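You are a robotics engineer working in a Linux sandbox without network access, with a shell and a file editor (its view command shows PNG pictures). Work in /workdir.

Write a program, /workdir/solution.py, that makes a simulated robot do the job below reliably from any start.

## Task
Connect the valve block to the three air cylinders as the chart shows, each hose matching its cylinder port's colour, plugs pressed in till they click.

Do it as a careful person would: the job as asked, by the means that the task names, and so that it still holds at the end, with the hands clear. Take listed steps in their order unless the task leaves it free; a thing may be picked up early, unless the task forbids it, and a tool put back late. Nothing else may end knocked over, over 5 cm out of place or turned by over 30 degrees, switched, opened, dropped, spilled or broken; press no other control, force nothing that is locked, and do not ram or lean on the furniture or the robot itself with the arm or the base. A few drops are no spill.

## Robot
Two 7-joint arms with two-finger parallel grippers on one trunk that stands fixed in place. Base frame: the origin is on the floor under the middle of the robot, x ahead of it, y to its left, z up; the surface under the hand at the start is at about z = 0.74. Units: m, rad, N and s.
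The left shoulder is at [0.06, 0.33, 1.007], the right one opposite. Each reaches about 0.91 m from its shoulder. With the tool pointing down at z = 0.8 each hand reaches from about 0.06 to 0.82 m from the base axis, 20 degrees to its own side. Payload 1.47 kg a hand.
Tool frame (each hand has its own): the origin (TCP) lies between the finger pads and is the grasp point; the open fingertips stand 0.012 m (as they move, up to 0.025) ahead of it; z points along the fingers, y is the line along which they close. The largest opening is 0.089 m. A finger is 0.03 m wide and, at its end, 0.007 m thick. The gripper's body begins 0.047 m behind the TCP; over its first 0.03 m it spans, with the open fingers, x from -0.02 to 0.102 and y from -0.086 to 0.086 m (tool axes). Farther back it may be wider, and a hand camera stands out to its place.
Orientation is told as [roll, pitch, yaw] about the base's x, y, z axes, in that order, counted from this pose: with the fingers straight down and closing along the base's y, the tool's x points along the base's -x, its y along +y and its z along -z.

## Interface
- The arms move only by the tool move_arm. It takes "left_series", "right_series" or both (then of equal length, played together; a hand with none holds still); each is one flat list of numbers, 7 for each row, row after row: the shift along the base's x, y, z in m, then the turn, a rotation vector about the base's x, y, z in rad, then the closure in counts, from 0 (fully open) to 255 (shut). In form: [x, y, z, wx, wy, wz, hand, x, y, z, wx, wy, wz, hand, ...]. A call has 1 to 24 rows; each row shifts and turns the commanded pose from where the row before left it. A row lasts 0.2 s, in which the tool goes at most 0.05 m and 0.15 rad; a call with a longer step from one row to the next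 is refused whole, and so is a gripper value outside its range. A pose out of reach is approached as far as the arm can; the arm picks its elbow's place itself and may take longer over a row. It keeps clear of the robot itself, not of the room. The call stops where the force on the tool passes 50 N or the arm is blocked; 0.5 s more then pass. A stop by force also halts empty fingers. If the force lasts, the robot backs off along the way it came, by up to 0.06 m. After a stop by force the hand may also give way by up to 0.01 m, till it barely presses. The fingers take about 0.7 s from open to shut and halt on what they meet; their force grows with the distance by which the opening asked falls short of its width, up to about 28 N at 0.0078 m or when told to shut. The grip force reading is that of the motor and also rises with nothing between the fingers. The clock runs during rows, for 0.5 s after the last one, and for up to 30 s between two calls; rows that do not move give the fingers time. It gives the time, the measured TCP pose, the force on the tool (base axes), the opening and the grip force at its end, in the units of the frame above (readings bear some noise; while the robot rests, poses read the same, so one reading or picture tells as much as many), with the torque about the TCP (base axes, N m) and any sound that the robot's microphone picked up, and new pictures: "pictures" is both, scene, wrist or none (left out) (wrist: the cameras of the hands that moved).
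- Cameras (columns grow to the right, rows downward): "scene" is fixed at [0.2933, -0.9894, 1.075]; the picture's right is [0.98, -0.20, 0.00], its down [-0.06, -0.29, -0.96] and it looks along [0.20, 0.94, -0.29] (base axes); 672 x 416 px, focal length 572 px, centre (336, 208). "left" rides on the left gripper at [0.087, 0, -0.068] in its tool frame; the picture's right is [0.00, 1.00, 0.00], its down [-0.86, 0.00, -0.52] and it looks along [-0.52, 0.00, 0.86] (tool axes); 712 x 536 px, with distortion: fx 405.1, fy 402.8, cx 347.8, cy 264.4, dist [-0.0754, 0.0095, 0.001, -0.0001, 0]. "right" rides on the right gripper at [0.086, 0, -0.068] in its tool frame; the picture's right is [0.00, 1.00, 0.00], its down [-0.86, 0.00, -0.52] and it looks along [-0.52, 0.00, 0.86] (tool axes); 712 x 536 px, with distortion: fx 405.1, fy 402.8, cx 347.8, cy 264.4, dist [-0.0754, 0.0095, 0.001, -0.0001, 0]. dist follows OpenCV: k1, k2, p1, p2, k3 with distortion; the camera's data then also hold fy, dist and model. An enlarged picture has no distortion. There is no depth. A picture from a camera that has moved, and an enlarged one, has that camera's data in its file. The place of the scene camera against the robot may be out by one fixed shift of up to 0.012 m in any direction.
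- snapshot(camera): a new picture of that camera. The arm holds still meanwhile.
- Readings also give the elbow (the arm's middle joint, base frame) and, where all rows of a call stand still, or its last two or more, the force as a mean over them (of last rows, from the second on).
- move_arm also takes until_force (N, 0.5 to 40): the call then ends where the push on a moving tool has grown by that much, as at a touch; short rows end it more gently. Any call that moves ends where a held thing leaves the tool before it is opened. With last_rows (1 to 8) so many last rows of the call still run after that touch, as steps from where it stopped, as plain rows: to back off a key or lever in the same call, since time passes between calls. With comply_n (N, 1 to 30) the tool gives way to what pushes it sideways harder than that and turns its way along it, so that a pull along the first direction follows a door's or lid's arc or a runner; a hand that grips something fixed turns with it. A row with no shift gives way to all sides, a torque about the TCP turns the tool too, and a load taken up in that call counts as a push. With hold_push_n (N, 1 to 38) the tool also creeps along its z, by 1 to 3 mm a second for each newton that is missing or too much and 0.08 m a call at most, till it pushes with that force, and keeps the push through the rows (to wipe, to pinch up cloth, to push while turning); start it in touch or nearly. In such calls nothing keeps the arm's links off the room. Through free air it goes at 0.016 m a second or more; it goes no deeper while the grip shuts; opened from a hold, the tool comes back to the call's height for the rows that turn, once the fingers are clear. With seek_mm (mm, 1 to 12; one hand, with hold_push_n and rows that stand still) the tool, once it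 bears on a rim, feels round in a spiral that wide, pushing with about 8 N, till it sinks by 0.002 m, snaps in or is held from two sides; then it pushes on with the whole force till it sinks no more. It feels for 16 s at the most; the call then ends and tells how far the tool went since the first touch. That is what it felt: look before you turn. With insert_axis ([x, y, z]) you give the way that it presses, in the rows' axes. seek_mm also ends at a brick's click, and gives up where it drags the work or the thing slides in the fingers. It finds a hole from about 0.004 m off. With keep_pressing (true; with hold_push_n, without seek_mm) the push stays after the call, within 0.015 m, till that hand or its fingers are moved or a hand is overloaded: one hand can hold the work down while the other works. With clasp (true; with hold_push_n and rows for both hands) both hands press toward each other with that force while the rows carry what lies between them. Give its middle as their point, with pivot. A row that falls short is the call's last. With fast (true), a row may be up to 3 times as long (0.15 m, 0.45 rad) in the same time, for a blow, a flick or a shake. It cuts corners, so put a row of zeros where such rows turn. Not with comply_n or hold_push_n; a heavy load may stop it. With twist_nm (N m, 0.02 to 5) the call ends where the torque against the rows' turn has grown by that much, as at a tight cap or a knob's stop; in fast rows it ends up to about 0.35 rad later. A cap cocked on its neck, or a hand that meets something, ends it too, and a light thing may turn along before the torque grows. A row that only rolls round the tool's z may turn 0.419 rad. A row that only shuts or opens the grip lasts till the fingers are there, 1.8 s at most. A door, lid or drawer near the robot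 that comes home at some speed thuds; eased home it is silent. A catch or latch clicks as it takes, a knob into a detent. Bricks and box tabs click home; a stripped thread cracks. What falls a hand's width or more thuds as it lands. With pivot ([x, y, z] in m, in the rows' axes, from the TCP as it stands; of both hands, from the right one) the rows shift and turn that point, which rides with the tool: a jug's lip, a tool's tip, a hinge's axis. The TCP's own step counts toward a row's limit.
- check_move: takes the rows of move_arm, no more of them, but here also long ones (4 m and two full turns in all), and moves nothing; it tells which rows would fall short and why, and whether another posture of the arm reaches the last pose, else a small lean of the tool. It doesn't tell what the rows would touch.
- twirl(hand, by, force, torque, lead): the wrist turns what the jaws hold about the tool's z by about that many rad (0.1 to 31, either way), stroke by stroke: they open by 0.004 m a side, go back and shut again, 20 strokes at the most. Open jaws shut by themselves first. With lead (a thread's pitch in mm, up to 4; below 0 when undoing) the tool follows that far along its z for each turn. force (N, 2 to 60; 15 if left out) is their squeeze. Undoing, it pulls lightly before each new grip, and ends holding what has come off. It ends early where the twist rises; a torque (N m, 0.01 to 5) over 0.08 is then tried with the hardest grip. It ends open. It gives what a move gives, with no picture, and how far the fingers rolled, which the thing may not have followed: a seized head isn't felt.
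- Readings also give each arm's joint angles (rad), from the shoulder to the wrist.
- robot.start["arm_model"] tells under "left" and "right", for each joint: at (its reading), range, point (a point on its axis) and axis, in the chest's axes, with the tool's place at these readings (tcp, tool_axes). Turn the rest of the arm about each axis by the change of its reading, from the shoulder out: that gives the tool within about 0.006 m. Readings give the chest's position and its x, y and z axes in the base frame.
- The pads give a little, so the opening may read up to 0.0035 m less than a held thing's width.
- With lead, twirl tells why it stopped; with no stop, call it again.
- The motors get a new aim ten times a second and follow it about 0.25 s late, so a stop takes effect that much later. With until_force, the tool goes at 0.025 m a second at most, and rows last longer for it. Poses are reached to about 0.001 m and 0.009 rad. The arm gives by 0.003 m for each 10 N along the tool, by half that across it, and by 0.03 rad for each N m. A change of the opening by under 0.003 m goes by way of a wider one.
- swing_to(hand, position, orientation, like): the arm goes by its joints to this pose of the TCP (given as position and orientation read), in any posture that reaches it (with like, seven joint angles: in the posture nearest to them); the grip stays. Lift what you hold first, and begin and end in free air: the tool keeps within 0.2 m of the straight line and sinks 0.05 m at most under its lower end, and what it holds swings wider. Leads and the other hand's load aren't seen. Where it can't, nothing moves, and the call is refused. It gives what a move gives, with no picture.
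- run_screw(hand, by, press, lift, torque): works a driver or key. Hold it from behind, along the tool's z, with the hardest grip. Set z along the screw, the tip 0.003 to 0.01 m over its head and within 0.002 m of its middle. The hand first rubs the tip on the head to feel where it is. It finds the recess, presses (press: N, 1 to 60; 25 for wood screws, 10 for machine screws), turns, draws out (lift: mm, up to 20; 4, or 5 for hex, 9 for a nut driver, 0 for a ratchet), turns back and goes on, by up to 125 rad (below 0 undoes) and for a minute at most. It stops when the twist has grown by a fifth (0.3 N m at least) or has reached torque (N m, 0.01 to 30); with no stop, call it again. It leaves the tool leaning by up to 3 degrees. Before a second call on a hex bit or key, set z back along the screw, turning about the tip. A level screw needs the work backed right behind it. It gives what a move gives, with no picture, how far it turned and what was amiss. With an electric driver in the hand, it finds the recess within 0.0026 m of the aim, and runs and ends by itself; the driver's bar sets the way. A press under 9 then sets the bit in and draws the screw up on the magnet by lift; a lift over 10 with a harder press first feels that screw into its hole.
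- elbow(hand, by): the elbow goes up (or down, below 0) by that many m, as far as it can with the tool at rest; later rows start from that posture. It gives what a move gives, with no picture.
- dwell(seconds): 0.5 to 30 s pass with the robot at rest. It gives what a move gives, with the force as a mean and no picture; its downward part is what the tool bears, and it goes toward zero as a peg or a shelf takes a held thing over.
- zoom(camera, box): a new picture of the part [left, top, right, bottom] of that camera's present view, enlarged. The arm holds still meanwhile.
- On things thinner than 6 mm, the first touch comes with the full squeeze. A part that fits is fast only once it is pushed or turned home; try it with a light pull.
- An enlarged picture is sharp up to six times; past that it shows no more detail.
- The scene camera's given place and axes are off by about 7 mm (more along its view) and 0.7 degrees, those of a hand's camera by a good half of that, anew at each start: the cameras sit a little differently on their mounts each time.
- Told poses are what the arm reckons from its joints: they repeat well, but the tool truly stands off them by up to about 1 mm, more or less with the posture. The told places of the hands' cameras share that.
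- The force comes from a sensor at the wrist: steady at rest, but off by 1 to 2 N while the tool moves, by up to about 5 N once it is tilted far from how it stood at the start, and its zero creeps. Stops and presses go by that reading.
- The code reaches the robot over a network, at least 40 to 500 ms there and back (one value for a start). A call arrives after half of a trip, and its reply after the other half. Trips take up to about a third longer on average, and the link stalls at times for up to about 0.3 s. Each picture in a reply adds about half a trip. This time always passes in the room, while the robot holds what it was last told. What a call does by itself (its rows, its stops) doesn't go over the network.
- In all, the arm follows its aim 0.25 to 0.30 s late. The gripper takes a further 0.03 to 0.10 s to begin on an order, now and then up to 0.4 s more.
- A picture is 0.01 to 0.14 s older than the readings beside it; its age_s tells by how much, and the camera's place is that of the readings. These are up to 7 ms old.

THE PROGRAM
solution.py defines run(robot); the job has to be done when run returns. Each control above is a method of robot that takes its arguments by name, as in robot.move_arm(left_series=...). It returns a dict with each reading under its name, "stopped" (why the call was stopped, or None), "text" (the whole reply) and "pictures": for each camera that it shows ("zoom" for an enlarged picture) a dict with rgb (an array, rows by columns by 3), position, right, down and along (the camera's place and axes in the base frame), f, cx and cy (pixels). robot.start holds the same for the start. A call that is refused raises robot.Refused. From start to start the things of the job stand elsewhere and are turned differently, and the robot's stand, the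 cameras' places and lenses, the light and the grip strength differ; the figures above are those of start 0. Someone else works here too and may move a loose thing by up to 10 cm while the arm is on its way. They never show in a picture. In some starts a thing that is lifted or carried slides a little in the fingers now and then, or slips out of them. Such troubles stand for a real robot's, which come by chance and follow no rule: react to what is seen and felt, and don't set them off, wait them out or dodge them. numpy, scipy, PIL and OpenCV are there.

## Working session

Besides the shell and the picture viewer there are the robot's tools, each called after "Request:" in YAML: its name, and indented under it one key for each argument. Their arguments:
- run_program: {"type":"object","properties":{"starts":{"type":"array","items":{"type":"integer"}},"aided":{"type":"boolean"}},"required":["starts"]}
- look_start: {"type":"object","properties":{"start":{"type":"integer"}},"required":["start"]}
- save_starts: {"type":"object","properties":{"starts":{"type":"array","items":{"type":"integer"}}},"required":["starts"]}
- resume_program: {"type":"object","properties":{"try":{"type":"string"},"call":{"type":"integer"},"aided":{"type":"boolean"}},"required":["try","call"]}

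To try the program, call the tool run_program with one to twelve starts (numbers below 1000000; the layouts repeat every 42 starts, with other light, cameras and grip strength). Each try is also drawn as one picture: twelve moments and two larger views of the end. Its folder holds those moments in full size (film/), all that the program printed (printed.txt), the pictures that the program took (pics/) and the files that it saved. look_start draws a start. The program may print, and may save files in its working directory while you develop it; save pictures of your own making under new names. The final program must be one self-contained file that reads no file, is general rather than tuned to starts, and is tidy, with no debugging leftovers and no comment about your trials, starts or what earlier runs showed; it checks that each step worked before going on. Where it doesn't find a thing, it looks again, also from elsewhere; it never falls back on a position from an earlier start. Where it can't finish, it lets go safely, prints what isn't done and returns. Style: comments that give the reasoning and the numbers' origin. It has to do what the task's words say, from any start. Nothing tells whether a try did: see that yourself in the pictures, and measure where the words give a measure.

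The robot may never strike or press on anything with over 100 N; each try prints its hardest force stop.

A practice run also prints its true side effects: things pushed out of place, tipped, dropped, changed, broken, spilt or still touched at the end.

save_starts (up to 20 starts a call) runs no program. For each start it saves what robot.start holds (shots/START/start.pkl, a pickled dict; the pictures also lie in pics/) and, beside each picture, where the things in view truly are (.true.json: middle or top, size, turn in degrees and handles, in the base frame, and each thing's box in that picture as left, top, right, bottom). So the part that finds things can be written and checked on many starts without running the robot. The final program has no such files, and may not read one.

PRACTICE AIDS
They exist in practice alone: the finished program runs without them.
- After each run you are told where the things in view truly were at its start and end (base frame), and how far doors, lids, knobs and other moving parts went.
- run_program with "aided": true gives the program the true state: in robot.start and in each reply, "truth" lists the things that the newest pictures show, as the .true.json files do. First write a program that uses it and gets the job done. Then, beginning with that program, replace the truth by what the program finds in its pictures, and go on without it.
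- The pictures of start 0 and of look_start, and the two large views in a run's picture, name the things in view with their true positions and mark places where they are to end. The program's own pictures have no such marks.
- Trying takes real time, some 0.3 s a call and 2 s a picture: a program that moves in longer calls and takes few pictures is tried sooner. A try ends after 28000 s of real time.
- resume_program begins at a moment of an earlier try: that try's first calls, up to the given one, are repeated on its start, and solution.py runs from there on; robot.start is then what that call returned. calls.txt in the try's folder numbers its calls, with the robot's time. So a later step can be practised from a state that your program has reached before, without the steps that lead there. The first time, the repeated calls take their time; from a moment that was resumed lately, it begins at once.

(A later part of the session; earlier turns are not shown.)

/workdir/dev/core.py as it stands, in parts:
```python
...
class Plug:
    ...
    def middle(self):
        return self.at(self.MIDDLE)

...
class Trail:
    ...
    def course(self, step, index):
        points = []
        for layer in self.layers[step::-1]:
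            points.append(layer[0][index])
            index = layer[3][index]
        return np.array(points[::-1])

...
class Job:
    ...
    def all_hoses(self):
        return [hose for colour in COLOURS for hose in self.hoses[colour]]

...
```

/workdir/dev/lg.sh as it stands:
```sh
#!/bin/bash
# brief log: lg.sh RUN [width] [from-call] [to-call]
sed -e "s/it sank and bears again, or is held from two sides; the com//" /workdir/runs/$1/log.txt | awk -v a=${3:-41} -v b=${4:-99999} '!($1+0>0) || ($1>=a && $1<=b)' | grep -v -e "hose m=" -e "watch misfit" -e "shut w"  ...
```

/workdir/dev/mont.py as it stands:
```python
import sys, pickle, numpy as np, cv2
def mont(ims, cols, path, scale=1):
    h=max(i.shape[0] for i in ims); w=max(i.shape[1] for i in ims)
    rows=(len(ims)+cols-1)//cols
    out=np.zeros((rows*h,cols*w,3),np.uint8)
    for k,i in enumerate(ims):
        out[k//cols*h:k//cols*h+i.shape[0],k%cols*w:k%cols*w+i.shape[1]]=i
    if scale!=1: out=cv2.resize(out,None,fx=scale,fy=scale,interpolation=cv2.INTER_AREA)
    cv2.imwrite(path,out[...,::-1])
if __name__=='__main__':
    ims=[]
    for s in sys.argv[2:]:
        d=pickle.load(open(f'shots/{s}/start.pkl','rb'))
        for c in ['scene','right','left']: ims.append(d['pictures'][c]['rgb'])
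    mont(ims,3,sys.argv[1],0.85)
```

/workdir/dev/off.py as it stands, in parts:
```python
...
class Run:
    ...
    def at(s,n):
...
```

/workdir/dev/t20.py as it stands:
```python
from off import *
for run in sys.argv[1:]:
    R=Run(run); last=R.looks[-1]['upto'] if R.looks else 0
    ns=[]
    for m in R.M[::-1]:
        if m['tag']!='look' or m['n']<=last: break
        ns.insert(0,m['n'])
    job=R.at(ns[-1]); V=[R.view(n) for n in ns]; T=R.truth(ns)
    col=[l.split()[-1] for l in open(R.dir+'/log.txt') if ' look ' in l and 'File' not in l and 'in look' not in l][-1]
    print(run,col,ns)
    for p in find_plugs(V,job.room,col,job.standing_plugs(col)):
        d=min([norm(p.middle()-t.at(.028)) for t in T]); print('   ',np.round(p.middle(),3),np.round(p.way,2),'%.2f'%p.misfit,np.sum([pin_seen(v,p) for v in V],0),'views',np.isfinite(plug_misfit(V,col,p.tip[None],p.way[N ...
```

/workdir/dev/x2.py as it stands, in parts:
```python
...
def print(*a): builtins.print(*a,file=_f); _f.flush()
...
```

```bash
cd /workdir/dev; time python3 t20.py 022_start41 022_start13 022_start3 022_start15 022_start21 022_start31 022_start24 2>&1 | cut -c1-220
```

```text
022_start41 red [42, 44, 46, 48, 50, 52]
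    [ 0.51  -0.243  0.747] [-0.89  0.46  0.  ] 0.81 [6 6] views 6 
    [ 0.49  -0.285  0.747] [-0.9   0.45  0.  ] 0.86 [6 6] views 6 
    [ 0.395 -0.326  0.749] [-0.97  0.2  -0.13] 0.92 [6 6] views 6 FALSE
    [ 0.352 -0.152  0.75 ] [-0.98 -0.15 -0.15] 0.94 [4 5] views 5 
    [ 0.383 -0.371  0.749] [-0.97  0.19 -0.13] 0.95 [6 6] views 6 FALSE
    [ 0.359 -0.198  0.749] [-0.98 -0.19 -0.08] 1.00 [2 3] views 3 
    [-1.708  0.075  0.748] [-0.98  0.14 -0.13] 1.26 [0 0] views 1 FALSE
022_start13 red [43, 45, 47, 49, 51, 53]
    [ 0.493 -0.029  0.749] [-0.96  0.26 -0.05] 0.68 [6 6] views 6 
    [ 0.528 -0.088  0.749] [-0.95  0.3  -0.03] 0.70 [6 6] views 6 
    [ 0.508 -0.304  0.747] [-0.86 -0.52 -0.  ] 0.73 [5 5] views 5 
    [ 0.532 -0.344  0.747] [-0.79 -0.61 -0.  ] 0.74 [5 5] views 6 FALSE
    [ 0.529 -0.142  0.749] [-0.97  0.25 -0.01] 0.75 [4 4] views 5 
    [0.504 0.018 0.75 ] [-0.9   0.39 -0.18] 0.91 [3 3] views 3 
    [-0.261 -2.586  0.8  ] [0.26 0.96 0.13] 1.25 [0 0] views 1 FALSE
    [-0.325 -2.799  0.774] [-0.26 -0.95 -0.14] 1.25 [0 0] views 1 FALSE
    [-0.286 -2.735  0.783] [-0.93  0.26  0.24] 1.29 [0 0] views 1 FALSE
022_start3 blue [215, 217, 219, 221, 223, 225]
    [0.568 0.19  0.747] [-0.99 -0.15  0.  ] 0.52 [5 5] views 5 
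    [0.638 0.307 0.747] [-0.98  0.21  0.  ] 0.53 [6 6] views 6 
    [0.63  0.266 0.749] [-0.98  0.21 -0.02] 0.56 [5 5] views 5 
    [0.561 0.236 0.747] [-0.99 -0.14  0.  ] 0.58 [3 3] views 5 
    [0.585 0.263 0.751] [-0.33  0.92 -0.19] 0.67 [3 5] views 5 
    [ 0.128 -1.274  0.779] [ 0.62 -0.36  0.7 ] 1.23 [0 0] views 1 FALSE
    [ 0.354 -0.71   0.878] [-0.37 -0.92 -0.15] 1.23 [0 0] views 1 FALSE
    [ 0.185 -1.134  0.805] [ 0.22 -0.92  0.32] 1.24 [0 0] views 1 FALSE
    [ 0.178 -1.149  0.802] [ 0.23 -0.91  0.34] 1.24 [0 0] views 1 FALSE
    [ 0.12  -1.296  0.776] [ 0.71 -0.32  0.63] 1.24 [0 0] views 1 FALSE
    [ 0.203 -1.09   0.811] [ 0.5  -0.34  0.8 ] 1.24 [0 0] views 1 FALSE
    [ 0.107 -1.326  0.771] [ 0.61 -0.36  0.71] 1.24 [0 0] views 1 FALSE
    [ 0.096 -1.356  0.766] [ 0.54 -0.35  0.77] 1.24 [0 0] views 1 FALSE
    [ 0.089 -1.374  0.763] [ 0.55 -0.35  0.76] 1.24 [0 0] views 1 FALSE
    [ 0.338 -0.751  0.872] [-0.39 -0.9  -0.19] 1.24 [0 0] views 1 FALSE
    [ 0.04  -1.497  0.742] [ 0.42 -0.53  0.74] 1.24 [0 0] views 1 FALSE
    [ 0.051 -1.47   0.747] [ 0.58 -0.11  0.81] 1.24 [0 0] views 1 FALSE
    [ 0.082 -1.387  0.761] [ 0.65 -0.38  0.66] 1.24 [0 0] views 1 FALSE
    [ 0.345 -0.736  0.877] [-0.39 -0.9  -0.21] 1.25 [0 0] views 1 FALSE
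    [ 0.031 -1.518  0.738] [ 0.48 -0.33  0.82] 1.26 [0 0] views 1 FALSE
022_start15 blue [61, 63, 65, 67, 69, 71]
    [0.697 0.193 0.747] [-0.99 -0.14 -0.  ] 0.57 [6 6] views 6 
    [0.673 0.387 0.749] [-0.87  0.49  0.03] 0.68 [6 6] views 6 
    [0.695 0.428 0.747] [-0.86  0.51 -0.  ] 0.72 [5 5] views 5 
    [0.581 0.286 0.747] [-0.89  0.46 -0.  ] 0.76 [6 6] views 6 
    [0.56  0.244 0.749] [-0.88  0.47 -0.03] 0.79 [6 6] views 6 
    [0.691 0.24  0.747] [-0.99 -0.14 -0.  ] 0.94 [6 6] views 6 
    [-0.124 -1.489  0.747] [-0.32 -0.93 -0.19] 1.20 [0 0] views 1 FALSE
    [-0.135 -1.522  0.741] [-0.32 -0.93 -0.16] 1.20 [0 0] views 1 FALSE
    [-0.14  -1.534  0.738] [-0.33 -0.9  -0.28] 1.20 [0 0] views 1 FALSE
    [-0.144 -1.549  0.735] [-0.32 -0.93 -0.16] 1.20 [0 0] views 1 FALSE
    [-0.157 -1.587  0.728] [-0.31 -0.95 -0.07] 1.20 [0 0] views 1 FALSE
    [-0.196 -1.698  0.708] [-0.32 -0.92 -0.2 ] 1.20 [0 0] views 1 FALSE
    [-0.014 -1.175  0.809] [-0.32 -0.93 -0.19] 1.21 [0 0] views 1 FALSE
    [-0.058 -1.3    0.787] [-0.3  -0.95 -0.12] 1.21 [0 0] views 1 FALSE
    [ 0.004 -1.123  0.82 ] [-0.31 -0.94 -0.16] 1.22 [0 0] views 1 FALSE
    [-0.002 -1.138  0.817] [-0.31 -0.94 -0.16] 1.22 [0 0] views 1 FALSE
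    [-0.011 -1.164  0.812] [-0.31 -0.94 -0.15] 1.22 [0 0] views 1 FALSE
    [-0.019 -1.187  0.808] [-0.32 -0.93 -0.17] 1.22 [0 0] views 1 FALSE
    [-0.035 -1.233  0.799] [-0.32 -0.93 -0.16] 1.22 [0 0] views 1 FALSE
    [ 0.031 -1.041  0.835] [-0.31 -0.94 -0.15] 1.25 [0 0] views 1 FALSE
    [ 0.103 -0.852  0.886] [-0.4  -0.71 -0.57] 1.26 [0 0] views 1 FALSE
    [ 0.091 -0.887  0.879] [-0.13 -0.96  0.26] 1.26 [0 0] views 1 FALSE
    [ 0.096 -0.861  0.889] [-0.7 -0.7 -0.1] 1.29 [0 0] views 1 FALSE
    [ 0.026 -1.075  0.845] [-0.16 -0.95  0.26] 1.30 [0 0] views 1 FALSE
022_start21 blue [58, 60, 62, 64, 66, 68]
    [0.527 0.147 0.747] [-0.98  0.2  -0.  ] 0.56 [4 4] views 5 
    [0.649 0.06  0.747] [-1.   -0.04 -0.  ] 0.59 [6 6] views 6 
    [0.688 0.287 0.747] [-0.97 -0.25  0.  ] 0.65 [6 6] views 6 
    [0.536 0.193 0.747] [-0.98  0.2  -0.  ] 0.65 [4 4] views 4 
    [0.676 0.332 0.747] [-0.97 -0.23 -0.  ] 0.67 [6 5] views 5 
    [0.647 0.107 0.747] [-1.   -0.06  0.  ] 0.74 [6 6] views 6 
    [ 0.002 -1.231  0.822] [-0.32 -0.93 -0.17] 1.21 [0 0] views 1 FALSE
    [-0.078 -1.46   0.778] [-0.33 -0.93 -0.18] 1.21 [0 0] views 1 FALSE
    [-0.101 -1.529  0.765] [-0.33 -0.92 -0.2 ] 1.21 [0 0] views 1 FALSE
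    [-0.105 -1.539  0.763] [-0.33 -0.92 -0.2 ] 1.21 [0 0] views 1 FALSE
    [-0.114 -1.564  0.758] [-0.33 -0.92 -0.19] 1.21 [0 0] views 1 FALSE
    [-0.082 -1.469  0.775] [-0.33 -0.93 -0.18] 1.21 [0 0] views 1 FALSE
    [-0.12  -1.581  0.753] [-0.35 -0.91 -0.24] 1.21 [0 0] views 1 FALSE
    [-0.131 -1.612  0.748] [-0.32 -0.93 -0.16] 1.21 [0 0] views 1 FALSE
    [ 0.034 -1.14   0.84 ] [-0.32 -0.93 -0.18] 1.22 [0 0] views 1 FALSE
    [ 0.02  -1.181  0.833] [-0.32 -0.93 -0.18] 1.22 [0 0] views 1 FALSE
    [ 0.016 -1.192  0.831] [-0.32 -0.93 -0.18] 1.22 [0 0] views 1 FALSE
    [ 0.006 -1.22   0.825] [-0.32 -0.93 -0.18] 1.22 [0 0] views 1 FALSE
    [ 0.03  -1.154  0.838] [-0.33 -0.92 -0.2 ] 1.22 [0 0] views 1 FALSE
    [ 0.115 -0.911  0.891] [-0.31 -0.81 -0.5 ] 1.25 [0 0] views 1 FALSE
    [ 0.101 -0.954  0.883] [-0.35 -0.78 -0.52] 1.26 [0 0] views 1 FALSE
    [ 0.085 -0.999  0.875] [-0.37 -0.75 -0.54] 1.26 [0 0] views 1 FALSE
    [ 0.078 -1.023  0.871] [-0.35 -0.75 -0.56] 1.26 [0 0] views 1 FALSE
    [ 0.054 -1.09   0.858] [-0.37 -0.73 -0.58] 1.26 [0 0] views 1 FALSE
022_start31 red [43, 45, 47, 49, 51, 53]
    [ 0.422 -0.437  0.747] [-0.96 -0.29 -0.  ] 0.66 [5 6] views 6 
    [ 0.526 -0.561  0.749] [-0.8   0.6   0.01] 0.67 [3 6] views 6 FALSE
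    [ 0.554 -0.524  0.747] [-0.8  0.6 -0. ] 0.67 [6 6] views 6 FALSE
    [ 0.409 -0.393  0.747] [-0.97 -0.25  0.  ] 0.71 [4 4] views 4 
    [ 0.499 -0.301  0.749] [-0.84  0.54 -0.06] 0.79 [5 6] views 6 
    [ 0.476 -0.351  0.749] [-0.88  0.48 -0.01] 0.86 [4 6] views 6 
    [-1.609 -4.413  0.81 ] [-0.49 -0.87 -0.06] 1.20 [0 0] views 1 FALSE
    [-1.746 -4.669  0.791] [-0.46 -0.89 -0.06] 1.20 [0 0] views 1 FALSE
    [-1.777 -4.724  0.787] [-0.47 -0.88 -0.06] 1.20 [0 0] views 1 FALSE
    [-1.785 -4.741  0.775] [-0.5  -0.87 -0.07] 1.20 [0 0] views 1 FALSE
    [-1.822 -4.808  0.77 ] [-0.48 -0.87 -0.07] 1.20 [0 0] views 1 FALSE
    [-1.842 -4.851  0.766] [-0.44 -0.89 -0.07] 1.20 [0 0] views 1 FALSE
    [-1.813 -4.793  0.77 ] [-0.51 -0.86 -0.07] 1.20 [0 0] views 1 FALSE
    [-1.152 -3.555  0.865] [-0.47 -0.88 -0.07] 1.21 [0 0] views 1 FALSE
    [-1.046 -3.362  0.868] [-0.48 -0.88 -0.07] 1.21 [0 0] views 1 FALSE
    [-0.002 -1.984  0.934] [-0.38 -0.92 -0.11] 1.21 [0 0] views 1 FALSE
    [-1.075 -3.321  0.899] [-0.48 -0.87 -0.06] 1.22 [0 0] views 1 FALSE
    [-1.222 -3.583  0.875] [-0.46 -0.88 -0.06] 1.22 [0 0] views 1 FALSE
    [-1.18  -3.509  0.877] [-0.5  -0.86 -0.05] 1.22 [0 0] views 1 FALSE
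    [-1.054 -3.278  0.889] [-0.49 -0.87 -0.07] 1.22 [0 0] views 1 FALSE
    [-1.159 -3.573  0.862] [-0.46 -0.89 -0.06] 1.22 [0 0] views 1 FALSE
    [-0.014 -2.017  0.931] [-0.24 -0.97 -0.08] 1.22 [0 0] views 1 FALSE
    [-1.063 -3.298  0.896] [-0.52 -0.86 -0.06] 1.23 [0 0] views 1 FALSE
    [-1.162 -3.577  0.836] [-0.48 -0.87 -0.07] 1.23 [0 0] views 1 FALSE
    [-0.752 -2.735  0.903] [-0.48 -0.87 -0.08] 1.23 [0 0] views 1 FALSE
    [-0.725 -2.689  0.905] [-0.5  -0.86 -0.09] 1.23 [0 0] views 1 FALSE
    [-0.703 -2.719  0.912] [-0.46 -0.89 -0.07] 1.25 [0 0] views 1 FALSE
    [-0.337 -1.984  0.967] [-0.49 -0.87 -0.08] 1.27 [0 0] views 1 FALSE
    [-0.333 -2.025  0.972] [-0.46 -0.89 -0.07] 1.27 [0 0] views 1 FALSE
    [-0.257 -1.846  0.977] [-0.48 -0.87 -0.09] 1.28 [0 0] views 1 FALSE
022_start24 red [317, 319, 321, 323, 325, 327]
    [ 0.444 -0.522  0.747] [-0.94  0.33 -0.  ] 0.73 [5 6] views 6 FALSE
    [ 0.459 -0.478  0.747] [-0.95  0.32  0.  ] 0.74 [5 6] views 6 FALSE
    [ 0.453 -0.4    0.747] [-0.93  0.36 -0.  ] 0.80 [4 6] views 6 
    [ 0.478 -0.334  0.747] [-0.86  0.5  -0.  ] 0.88 [5 6] views 6 
    [-0.232 -2.379  0.841] [-0.31 -0.94 -0.14] 1.22 [0 0] views 1 FALSE
    [-0.213 -2.323  0.848] [-0.3  -0.95 -0.13] 1.23 [0 0] views 1 FALSE
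    [-0.24  -2.408  0.834] [-0.31 -0.94 -0.15] 1.23 [0 0] views 1 FALSE
    [-0.213 -2.338  0.838] [-0.32 -0.94 -0.15] 1.25 [0 0] views 1 FALSE
    [-0.232 -2.397  0.825] [-0.32 -0.93 -0.15] 1.25 [0 0] views 1 FALSE
    [-0.23  -2.39   0.834] [-0.31 -0.94 -0.15] 1.25 [0 0] views 1 FALSE
    [-0.22  -2.362  0.832] [-0.32 -0.94 -0.15] 1.26 [0 0] views 1 FALSE
    [-0.349 -2.04   0.881] [-0.42 -0.89 -0.15] 1.28 [0 0] views 1 FALSE
real	0m23.900s
user	0m28.527s
sys	0m0.191s
```

```bash
cd /workdir/dev; ./lg.sh 022_start22 200 41 480
```

```text
 41 76.2 [-3.6 0.5 3.8 -6.9 3.5 3.2 -2.1 -0.8 -0.8 0.4 0.4 0.5 -0.4]
 41 76.2 [ 8.3 1.3 -5.4 2.8 -7. 4.2 -0.7 1.7 0.8 -3.3 -0.7 0. -0.2]
 41 76.2 [(red, (valve, 1), (red, 0)), (blue, (valve, 2), (blue, 2)), (red, (valve, 5), (red, 1)), (blue, (valve, 0), (blue, 1)), (red, (red, 2), (valve, 4)), (blue, (blue, 0), (valve, 3))]
 41 76.2 look red
 54 99.0 look blue
 67 130.4 connect (6, (valve, 1))
 67 130.4 take_plug (right, < [ 0.439 -0.073 0.747] [-1. -0.06 -0. ] 0.67>, angle 56)
 75 156.0 REFUSED right [ 0.71 0.2 0.07 2.13 0.58 0.47 -0.03] [ 1.2 0.64 0.01 2. 1.25 -0.73 -0.59]
 77 161.1 press_in ((valve, 1), 20)
 80 168.4 measured d [ 1.9 0. -0.6] dpitch -1.9 err [-0.5 0.3 1.5] tilt 2/2
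 89 179.8 PRESS right True depth 11.5 off along -1.9 across -0.6 Fend [2.2 2.3 0.2] | 1/4 1/6 7/4 8/6 9/9 9/11 13/9S 13/0
 95 188.9 look red
 115 232.2 connect (1, (red, 0))
 115 232.2 take_plug (right, < [ 0.418 -0.038 0.751] [-0.6 -0.75 -0.27] 0.73>, angle 56)
 125 260.9 press_in ((red, 0), 40)
 128 271.1 measured d [ 0.7 0. -0.3] dpitch -2.5 err [0.1 0.1 1. ] tilt 2/2
 133 277.6 PRESS right False depth -1.0 off along -0.3 across -0.1 Fend [-0.6 0.4 2.8] | 2/3 2/5 2/8 3/3
 137 280.9 measured d [0.8 0. 0.8] dpitch 2.4 err [ 0.2 -0.2 2. ] tilt 3/2
 142 287.4 PRESS right False depth -1.2 off along -0.5 across 2.0 Fend [1. 1. 2.8] | 1/3 1/6 1/8 1/3
 146 290.3 measured d [0.7 0. 0. ] dpitch 0.6 err [-0.3 -0.2 2. ] tilt 1/0
 157 303.5 PRESS right True depth 12.4 off along -2.0 across 0.1 Fend [4.6 3.8 2.2] | 1/4 1/6 6/4 8/5 9/7 9/8 10/10 11/12 15/12S 15/2
 163 315.6 connect (6, (valve, 2))
 163 315.6 take_plug (left, < [0.636 0.351 0.749] [-0.93 -0.37 0.03] 0.79>, angle 62)
 172 337.1 press_in ((valve, 2), 10)
 175 344.5 measured d [ 0.9 0. -2.5] dpitch -0.3 err [-0.2 1.4 1.6] tilt 2/0
 183 355.7 PRESS left True depth 11.2 off along -2.6 across 0.8 Fend [ 2.3 -2.3 -4.1] | 3/2 5/2 8/5 9/8 10/12 13/9S 12/-4
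 189 365.2 look blue
 208 405.0 connect (1, (blue, 2))
 208 405.0 take_plug (left, < [0.648 0.268 0.754] [-0.65 0.69 -0.32] 0.81>, angle 56)
 219 440.5 press_in ((blue, 2), 0)
 222 450.2 measured d [-3.5 0. -3.4] dpitch -5.5 err [-1.2 0.8 1.3] tilt 6/5
 224 452.0 measured d [0.4 0. 0.4] dpitch -0.3 err [-0.6 0.4 0.7] tilt 2/0
 233 463.1 PRESS left True depth 12.5 off along -0.7 across 0.8 Fend [ 2.1 -1.4 -1.5] | 2/-0 4/2 7/3 8/5 9/8 10/11 14/9S 14/-2
 239 474.4 look red
 259 518.4 connect (5, (valve, 5))
 259 518.4 take_plug (right, < [ 0.618 -0.179 0.747] [-0.98 0.2 -0. ] 0.60>, angle 62)
 267 547.3 EARLY t: 547.3\nleft_position: [0.3008, 0.3594, 1.1002]\nleft_orientation: [-0.002, 0.0, 3.142]\nleft_contact_force: [0.2, -0.3, 0.9]\nleft_ft_torque: [0.03, 0.04, 0.01]\nleft_gripper_width
 267 547.3 STOP swing_to stopped (right hand): the force on the tool passed its limit at 58 N (the readings are from after the stop); the commanded pose is now the measured one [] [15.0, 16.5, -2.2]
 267 547.3 lay_down (right)
 268 549.8 REFUSED right [ 1.1 0.32 -0.04 2.35 1.07 -0.54 -0.28] [0.37 0.19 0.01 1.97 0.21 1.21 0.22]
 268 549.8 REFUSED right [ 1.1 0.32 -0.04 2.35 1.07 -0.54 -0.28] [ 0.8 -0.1 -0.03 2.58 0.33 0.09 0.26]
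 268 549.8 REFUSED right [ 1.1 0.32 -0.04 2.35 1.07 -0.54 -0.28] [0.57 0.03 0. 2.29 0.45 0.56 0.03]
 268 549.8 REFUSED right [ 1.1 0.32 -0.04 2.35 1.07 -0.54 -0.28] [ 0.84 -0.05 -0. 2.65 0.17 -0.03 0.47]
 269 555.5 EARLY t: 555.5\nleft_position: [0.3007, 0.3593, 1.1003]\nleft_orientation: [-0.002, 0.0, 3.142]\nleft_contact_force: [0.1, -0.4, 0.5]\nleft_ft_torque: [0.06, 0.03, 0.0]\nleft_gripper_width:
 269 555.5 STOP swing_to stopped (right hand): the force on the tool passed its limit at 50 N (the readings are from after the stop); the commanded pose is now the measured one [] [12.3, 16.0, -6.4]
 269 555.5 TROUBLE the right arm was stopped on its way
 270 556.9 STOP move_arm stopped in row 1 (right hand): the force on the tool changed by as much as was asked; the commanded pose now lies on the rows line, as far along as the tool got [] [7.1, 8.0, 
 271 561.0 STOP move_arm stopped in row 5 (right hand): the force on the tool changed by as much as was asked; the commanded pose now lies on the rows line, as far along as the tool got [] [3.2, 2.5, 
 273 564.9 look red
 274 567.4 POSTURE [ 0.47 0.11 0.26 2.5 0.09 -0.33 0.43] [ 0.29 -0.75 0.15 2.65 -0.22 0.52 0.68]
 274 567.4 EARLY t: 567.4\nleft_position: [0.3006, 0.3591, 1.1006]\nleft_orientation: [-0.002, 0.0, 3.14]\nleft_contact_force: [0.4, 0.0, 0.4]\nleft_ft_torque: [0.01, 0.05, 0.01]\nleft_gripper_width: 
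 274 567.4 STOP swing_to stopped (right hand): the force on the tool passed its limit at 58 N (the readings are from after the stop); the commanded pose is now the measured one [] [0.4, -1.0, -0.4]
 296 624.4 shift (red, < [ 0.636 -0.163 0.75 ] [-0.13 -0.98 -0.14] 0.74>, 0.2)
 303 655.9 lay_down (right)
 304 659.2 EARLY t: 659.2\nleft_position: [0.3006, 0.3592, 1.1004]\nleft_orientation: [-0.002, 0.0, 3.142]\nleft_contact_force: [-0.3, -0.5, 0.4]\nleft_ft_torque: [0.05, -0.04, 0.01]\nleft_gripper_wid
 304 659.2 STOP swing_to stopped (right hand): the force on the tool passed its limit at 50 N (the readings are from after the stop); the commanded pose is now the measured one [] [0.0, -1.5, 0.0]
 304 659.2 TROUBLE the right arm was stopped on its way
 305 670.4 STOP move_arm stopped in row 13 (right hand): the force on the tool changed by as much as was asked; the commanded pose now lies on the rows line, as far along as the tool got [] [0.1, -0.2
 307 674.3 look red
 328 717.2 connect (5, (valve, 5))
 328 717.2 take_plug (right, < [ 0.51 -0.314 0.75 ] [-0.41 -0.9 0.11] 0.71>, angle 56)
 336 738.8 REFUSED right [ 0.23 0.17 -0.01 2.11 -0.32 1.11 -0.74] [ 0.91 0. -0. 2.62 1.09 -0.39 -0.65]
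 339 744.8 press_in ((valve, 5), 10)
 342 751.4 measured d [ 2.9 0. -1.1] dpitch -0.6 err [-0.3 1. 1.4] tilt 2/0
 350 761.7 PRESS right True depth 11.5 off along -2.0 across 0.0 Fend [ 0.8 1.9 -5.1] | 2/2 4/4 7/5 8/7 9/11 13/9S 12/-5
 356 771.8 look red
 382 826.7 shift (red, None, 0.02)
 382 826.7 TROUBLE a red hose cannot be reached
 382 826.7 look red
 408 883.9 shift (red, None, 0.02)
 408 883.9 TROUBLE a red hose cannot be reached
 408 883.9 look red
 435 950.6 shift (red, < [0.702 0.193 0.805] [ 0.29 0.62 -0.73] 1.15>, 0.2)
 438 966.9 TROUBLE the hose is no longer where it was
 438 966.9 look red
 465 1021.3 shift (red, None, 0.02)
 465 1021.3 TROUBLE a red hose cannot be reached
 465 1021.3 look red
```

```bash
cd /workdir/dev; cat pp.py; cat t19.py; grep -n "EARLY" ../runs/022_start22/log.txt | head -2 | cut -c1-600; ls ../runs/022_start22 | head; head -5 ../runs/022_start22/calls.txt | cut -c1-300
```

```text
"python3 dev/pp.py run cols scale n1 n2 ... (call numbers, or a-b[:tag])"
import sys,glob,json; sys.path.insert(0,'/workdir/dev')
from mont import mont
import cv2
run,cols,sc=sys.argv[1],int(sys.argv[2]),float(sys.argv[3])
F={int(f.split('/')[-1].split('_')[0]):f for f in glob.glob(f'/workdir/runs/{run}/pics/*.png')}
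M=[json.loads(l) for l in open(f'/workdir/runs/{run}/meta.jsonl')]; M=[m for m in M if 'n' in m]
N=sorted(n for n in F if n>0); file={m['n']:F[n] for m,n in zip(M,N)}
ims=[]
for a in sys.argv[4:]:
    a,_,tag=a.partition(':'); lo,_,hi=a.partition('-'); lo=int(lo); hi=int(hi or lo)
    for m in M:
        if lo<=m['n']<=hi and (not tag or m['tag'] in tag.split(',')) and m['n'] in file:
            im=cv2.imread(file[m['n']])[...,::-1].copy(); cv2.putText(im,f"{m['n']} {m['tag']}",(5,25),0,0.9,(255,255,0),2); ims.append(im)
mont(ims,cols,'/workdir/view/a.png',sc)
"t19.py run call: show the look that ended at that call"
from off import *
r=Run(sys.argv[1]); n=int(sys.argv[2]); k=[l['upto'] for l in r.looks].index(n); ns=r.look_ns(k); j=r.at(n); c=r.looks[k]['look']
V=[r.view(x) for x in ns]
for p in r.truth(ns): print(p.colour,np.round(r.room.local(p.at(.021)),3),p.raw['tilt'])
for h in j.hoses[c]: print([(p.port,np.round(r.room.local(p.middle()),3)) for p in h.plugs],h.margin)
ims=[]
for v in V:
    im=draw(v,[p for h in j.hoses[c] for p in h.plugs],[h.course for h in j.hoses[c]])
    u=v.project(r.room.place(0.08,0,0.82))[0].astype(int); u=np.clip(u,[200,170],[512,366]); im=im[u[1]-170:u[1]+170,u[0]-200:u[0]+200].copy(); cv2.putText(im,str(v.n),(5,25),0,0.9,(255,255,0),2); ims.append(im)
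mont(ims[:12],4,'/workdir/view/a.png',1.0)
85: 267  547.3     EARLY 't: 547.3\nleft_position: [0.3008, 0.3594, 1.1002]\nleft_orientation: [-0.002, 0.0, 3.142]\nleft_contact_force: [0.2, -0.3, 0.9]\nleft_ft_torque: [0.03, 0.04, 0.01]\nleft_gripper_width: 0.0267\nleft_gripper_force: 0.1\nleft_joint angles: [-0.101, -0.791, -0.01, 2.306, -0.009, 1.627, -0.11]\nleft_elbow: [-0.1109, 0.313, 1.2499]\nright_position: [0.4824, 0.0345, 0.8642]\nright_orientation: [-0.201, 1.061, -3.0' 0.014
92: 269  555.5      EARLY 't: 555.5\nleft_position: [0.3007, 0.3593, 1.1003]\nleft_orientation: [-0.002, 0.0, 3.142]\nleft_contact_force: [0.1, -0.4, 0.5]\nleft_ft_torque: [0.06, 0.03, 0.0]\nleft_gripper_width: 0.0267\nleft_gripper_force: 0.1\nleft_joint angles: [-0.101, -0.791, -0.01, 2.306, -0.009, 1.627, -0.11]\nleft_elbow: [-0.1109, 0.313, 1.2499]\nright_position: [0.4782, 0.0357, 0.8985]\nright_orientation: [-0.467, 0.677, -3.13' 0.014
calls.txt
film
film.png
log.txt
meta.jsonl
pics
printed.txt
solution.py
1 1.4 s move_arm
2 3.0 s move_arm
3 6.8 s swing_to
4 11.9 s swing_to
5 12.2 s snapshot
```

```bash
cd /workdir/dev; python3 - <<'E'
from off import *
r=Run('022_start22')
for m in r.all:
    if 'swing' in m and m.get('call') in (260,266,267,268,269,274,303,304): print(m.get('call'),m['swing']['hand'],np.round(m['swing']['position'],3),np.round(m['swing']['orientation'],2),'q0',np.round(m['q0'][1],2),'like',np.round(m['swing']['like'],2),'q1',np.round(m['q1'],2))
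print(r.room.origin)
j=r.at(260)
for h in j.all_hoses(): print(h.colour,[(p.port,np.round(p.middle(),3)) for p in h.plugs],h.margin, np.round(h.course[::11],3).tolist())
E
python3 pp.py 022_start22 4 0.55 239-259:look 259-262 274-296:look
```

```text
260 right [ 0.632 -0.182  0.82 ] [ 0.   -0.49  2.94] q0 [ 0.27  0.83 -0.15  0.72 -0.76  1.72  0.23] like [0.17 1.04 0.02 0.86 0.16 1.7  0.37] q1 [0.16 1.04 0.04 0.87 0.15 1.69 0.38]
266 right [0.617 0.007 0.918] [-0.39  0.19  3.12] q0 [0.16 1.04 0.04 0.86 0.15 1.7  0.37] like [0.44 0.44 0.05 1.73 0.38 0.66 0.2 ] q1 [0.44 0.44 0.06 1.73 0.36 0.66 0.21]
267 right [ 0.456 -0.023  0.862] [ 0.    1.08 -2.97] q0 [0.44 0.44 0.06 1.73 0.36 0.66 0.21] like [ 1.1   0.49 -0.01  2.51  0.98 -0.99 -0.13] q1 [ 1.05  0.54  0.    2.36  0.87 -0.91 -0.1 ]
268 right [0.46  0.041 0.884] [-0.27  0.81 -3.1 ] q0 [ 1.05  0.54  0.    2.36  0.87 -0.91 -0.1 ] like [ 1.13  0.31 -0.07  2.35  1.13 -0.51 -0.33] q1 [ 1.1   0.32 -0.04  2.35  1.07 -0.54 -0.28]
269 right [ 0.471 -0.     0.889] [-0.39  0.62 -3.11] q0 [ 1.1   0.32 -0.04  2.35  1.07 -0.54 -0.28] like [ 0.76  0.1  -0.03  2.55  0.24 -0.24  0.32] q1 [ 0.63  0.18  0.16  2.49  0.27 -0.34  0.3 ]
274 right [ 0.437 -0.176  1.083] [-0.2   0.73  2.98] q0 [ 0.58  0.29  0.2   2.49  0.2  -0.48  0.34] like [ 0.29 -0.75  0.15  2.65 -0.22  0.52  0.68] q1 [ 0.47  0.11  0.26  2.5   0.09 -0.33  0.43]
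304 right [ 0.512 -0.247  1.019] [ 0.07  0.13 -2.98] q0 [ 0.32  1.1   0.21  0.44  0.22  1.52 -1.33] like [ 0.21 -0.16  0.01  2.1  -0.09  1.07  0.1 ] q1 [ 0.24 -0.11  0.02  2.06 -0.05  1.04  0.02]
[0.5284 0.0958 0.    ]
red [(('valve', 1), array([0.528, 0.159, 0.794])), (('red', 0), array([0.7  , 0.191, 0.794]))] 35.16950129782458 [[0.528, 0.159, 0.816], [0.53, 0.114, 0.854], [0.561, 0.057, 0.853], [0.617, 0.034, 0.863], [0.653, 0.089, 0.867], [0.677, 0.15, 0.863], [0.7, 0.19, 0.822]]
red [(None, array([ 0.618, -0.179,  0.747])), (None, array([ 0.609, -0.225,  0.747]))] 35.51793216479375 [[0.64, -0.184, 0.747], [0.705, -0.194, 0.744], [0.769, -0.206, 0.744], [0.817, -0.239, 0.743], [0.764, -0.259, 0.744], [0.7, -0.246, 0.744], [0.636, -0.23, 0.748]]
red [(None, array([ 0.484, -0.322,  0.749])), (None, array([ 0.487, -0.369,  0.747]))] 36.020691576364854 [[0.506, -0.321, 0.75], [0.571, -0.313, 0.744], [0.636, -0.31, 0.744], [0.691, -0.328, 0.746], [0.646, -0.362, 0.744], [0.58, -0.366, 0.744], [0.515, -0.368, 0.747]]
red [(None, array([ 0.179, -1.024,  0.953]))] 9726.758224603485 [[0.19, -1.011, 0.939]]
blue [(('valve', 2), array([0.528, 0.117, 0.794])), (('blue', 2), array([0.62 , 0.001, 0.794]))] 35.04001755681303 [[0.528, 0.117, 0.816], [0.531, 0.075, 0.856], [0.521, 0.012, 0.872], [0.514, -0.052, 0.869], [0.57, -0.072, 0.879], [0.61, -0.023, 0.879], [0.62, 0.001, 0.822]]
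blue [(None, array([0.508, 0.482, 0.747])), (None, array([0.515, 0.528, 0.747]))] 36.53019800720786 [[0.53, 0.478, 0.747], [0.594, 0.466, 0.744], [0.659, 0.454, 0.743], [0.715, 0.474, 0.742], [0.673, 0.509, 0.743], [0.608, 0.514, 0.743], [0.543, 0.524, 0.747]]
blue [(None, array([0.495, 0.27 , 0.747])), (None, array([0.494, 0.317, 0.747]))] 35.73200625209806 [[0.517, 0.27, 0.747], [0.582, 0.27, 0.744], [0.648, 0.27, 0.745], [0.7, 0.299, 0.743], [0.652, 0.326, 0.744], [0.587, 0.32, 0.744], [0.521, 0.318, 0.748]]
blue [(None, array([ 0.52 , -0.559,  0.994]))] 5209.813014372398 [[0.52, -0.537, 0.995]]
```

View /workdir/view/a.png

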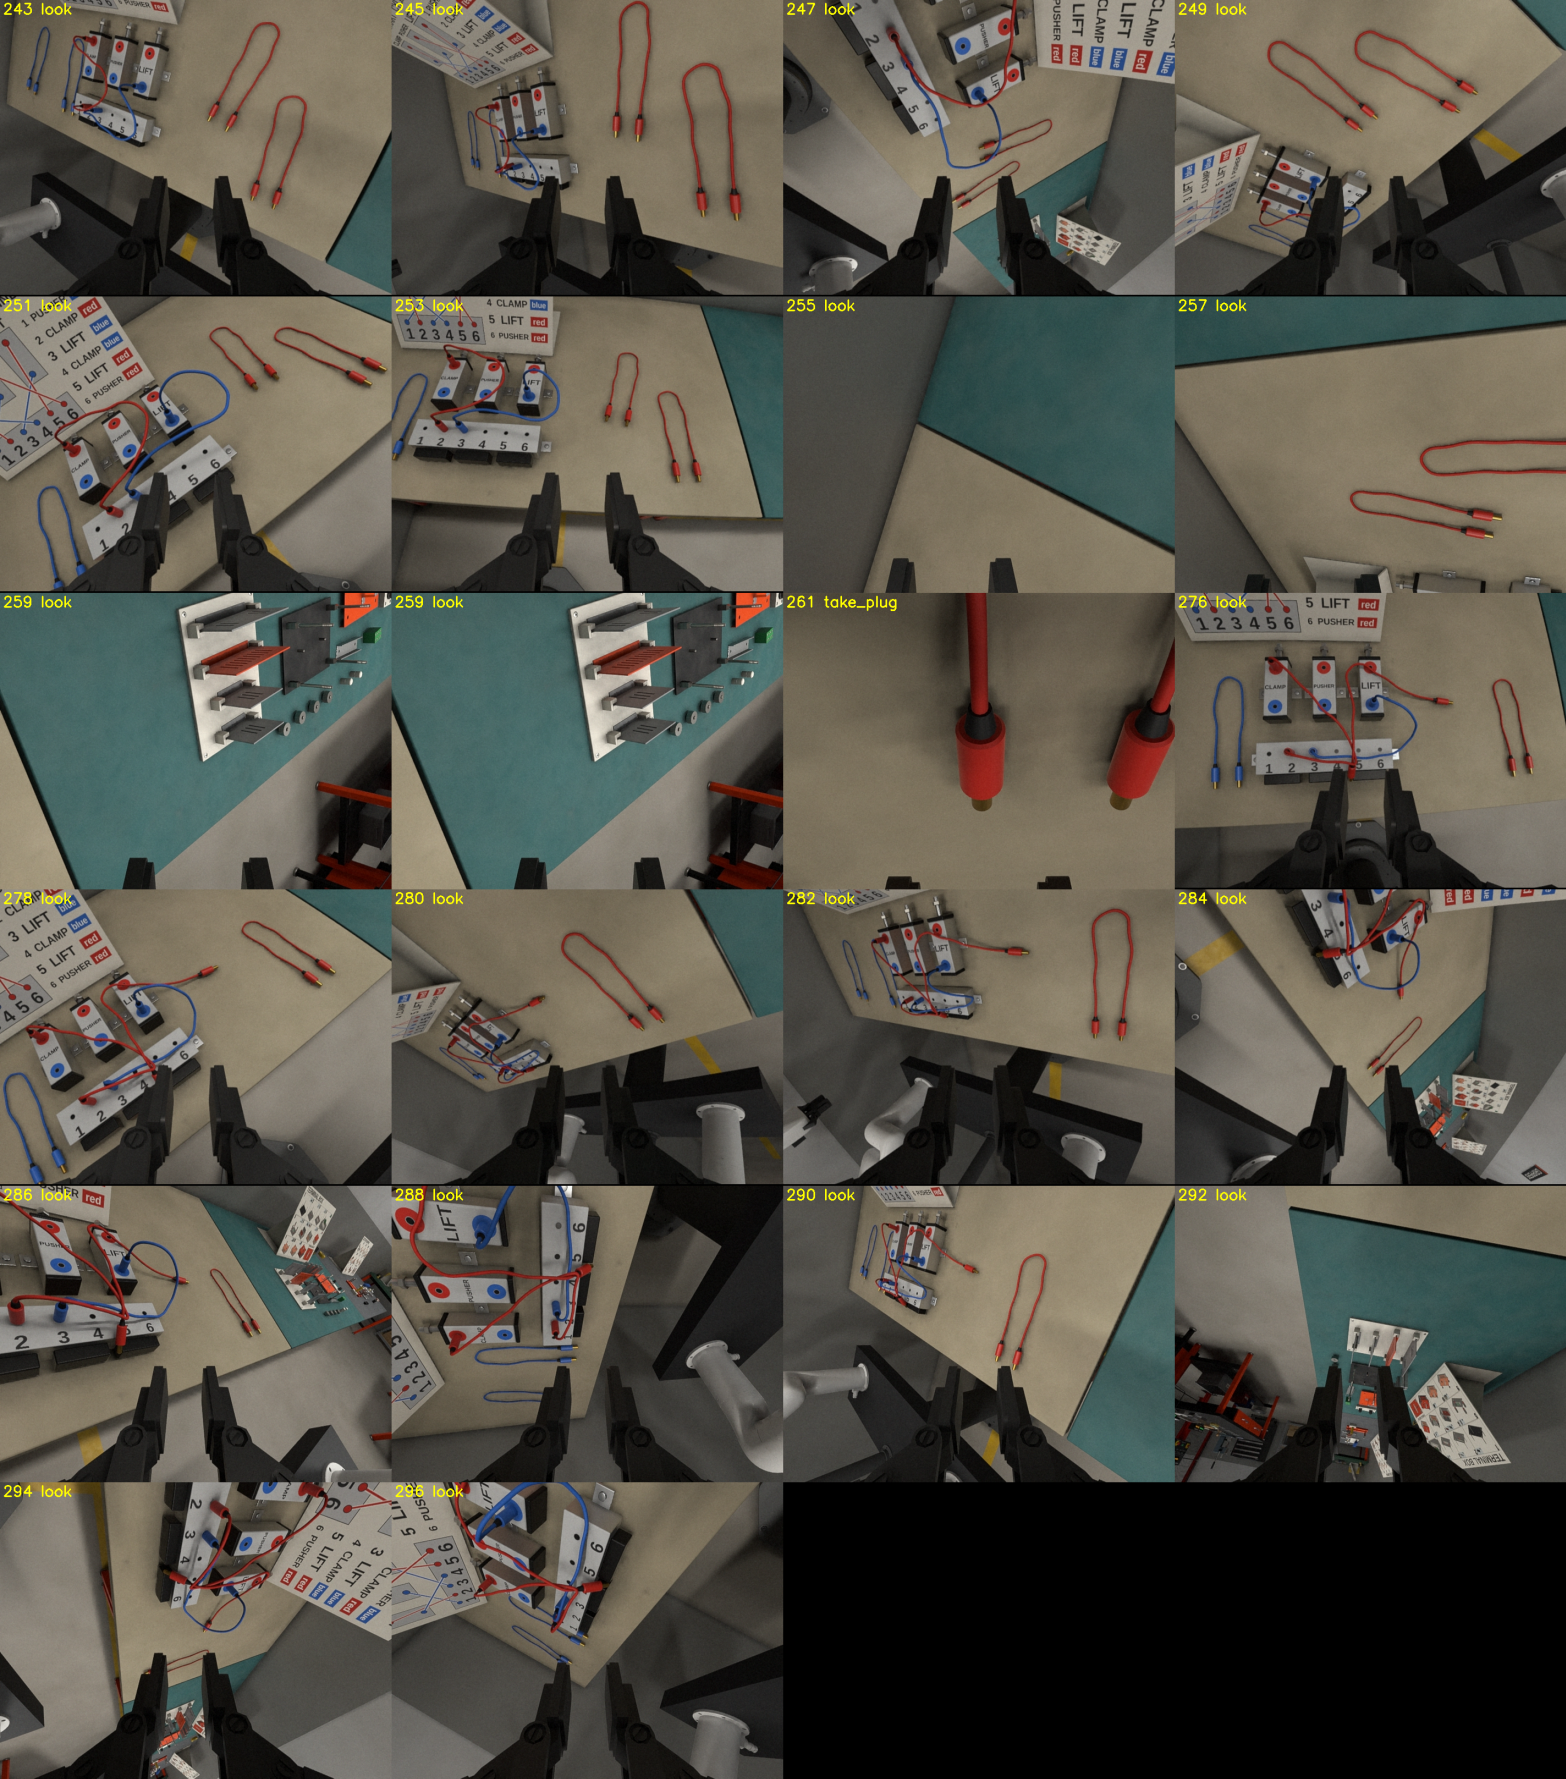

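```bash
cd /workdir/dev; python3 - <<'E'
from off import *
r=Run('022_start22')
for m in r.all:
    if 'swing' in m and 328<=m.get('call',0)<=345: print(m.get('call'),m['swing']['hand'],np.round(m['swing']['position'],3),np.round(m['swing']['orientation'],2),'like',np.round(m['swing']['like'],2))
j=r.at(329)
for h in j.hoses['red']: print(h.colour,[(p.port,np.round(p.middle(),3),np.round(p.way,2)) for p in h.plugs],h.margin, np.round(h.course[::11],3).tolist())
E
python3 pp.py 022_start22 3 0.8 310-314:look 330-366
```

```text
329 right [ 0.418 -0.213  0.921] [ 1.02  0.14 -2.69] like [ 0.83 -0.02  0.    2.43 -0.99  1.35  1.02]
330 right [ 0.517 -0.298  0.821] [-0.   -0.71 -2.  ] like [ 0.34  0.52 -0.04  1.82 -0.5   1.35 -0.58]
336 right [ 0.494 -0.295  0.873] [ 0.   -0.36 -2.01] like [ 0.22  0.17 -0.    2.1  -0.32  1.11 -0.74]
337 right [ 0.423 -0.134  0.876] [ 0.04  0.15 -2.15] like [ 0.5  -0.14 -0.01  2.53  0.07  0.6  -0.56]
338 right [ 0.467 -0.019  0.852] [-0.02  0.65 -2.61] like [ 0.94  0.17 -0.16  2.56  0.46 -0.24 -0.24]
339 right [ 0.455 -0.023  0.864] [ 0.    0.98 -2.97] like [ 1.11  0.41 -0.02  2.5   1.06 -0.85 -0.24]
341 left [0.431 0.124 0.953] [ 0.64 -0.53 -1.85] like [ 0.69 -0.44 -0.14  2.75  1.28  0.19  0.81]
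red [(('valve', 1), array([0.528, 0.159, 0.794]), array([-0., -0., -1.])), (('red', 0), array([0.7  , 0.191, 0.794]), array([-0., -0., -1.]))] 31.6235597218801 [[0.528, 0.159, 0.816], [0.521, 0.108, 0.846], [0.536, 0.048, 0.828], [0.592, 0.029, 0.829], [0.638, 0.085, 0.84], [0.672, 0.141, 0.845], [0.7, 0.19, 0.822]]
red [(None, array([ 0.51 , -0.314,  0.75 ]), array([-0.41, -0.9 ,  0.11]))] 1267.5377640111087 [[0.519, -0.294, 0.747], [0.54, -0.232, 0.746], [0.544, -0.168, 0.749], [0.515, -0.186, 0.785], [0.454, -0.199, 0.77], [0.394, -0.204, 0.746]]
red [(None, array([ 0.481, -0.356,  0.747]), array([-0.98, -0.22, -0.  ])), (None, array([ 0.487, -0.371,  0.747]), array([-1.  , -0.08,  0.  ]))] 23.612773338587232 [[0.502, -0.351, 0.747], [0.565, -0.333, 0.743], [0.629, -0.317, 0.743], [0.686, -0.324, 0.744], [0.646, -0.363, 0.743], [0.581, -0.367, 0.744], [0.515, -0.368, 0.748]]
red [(None, array([ 0.604, -0.428,  0.975]), array([-0.72,  0.14, -0.68]))] 722.72974697383 [[0.62, -0.431, 0.99]]
red [(None, array([ 0.677, -0.587,  0.934]), array([-0.06, -0.71, -0.7 ]))] 722.72974697383 [[0.678, -0.571, 0.949]]
```

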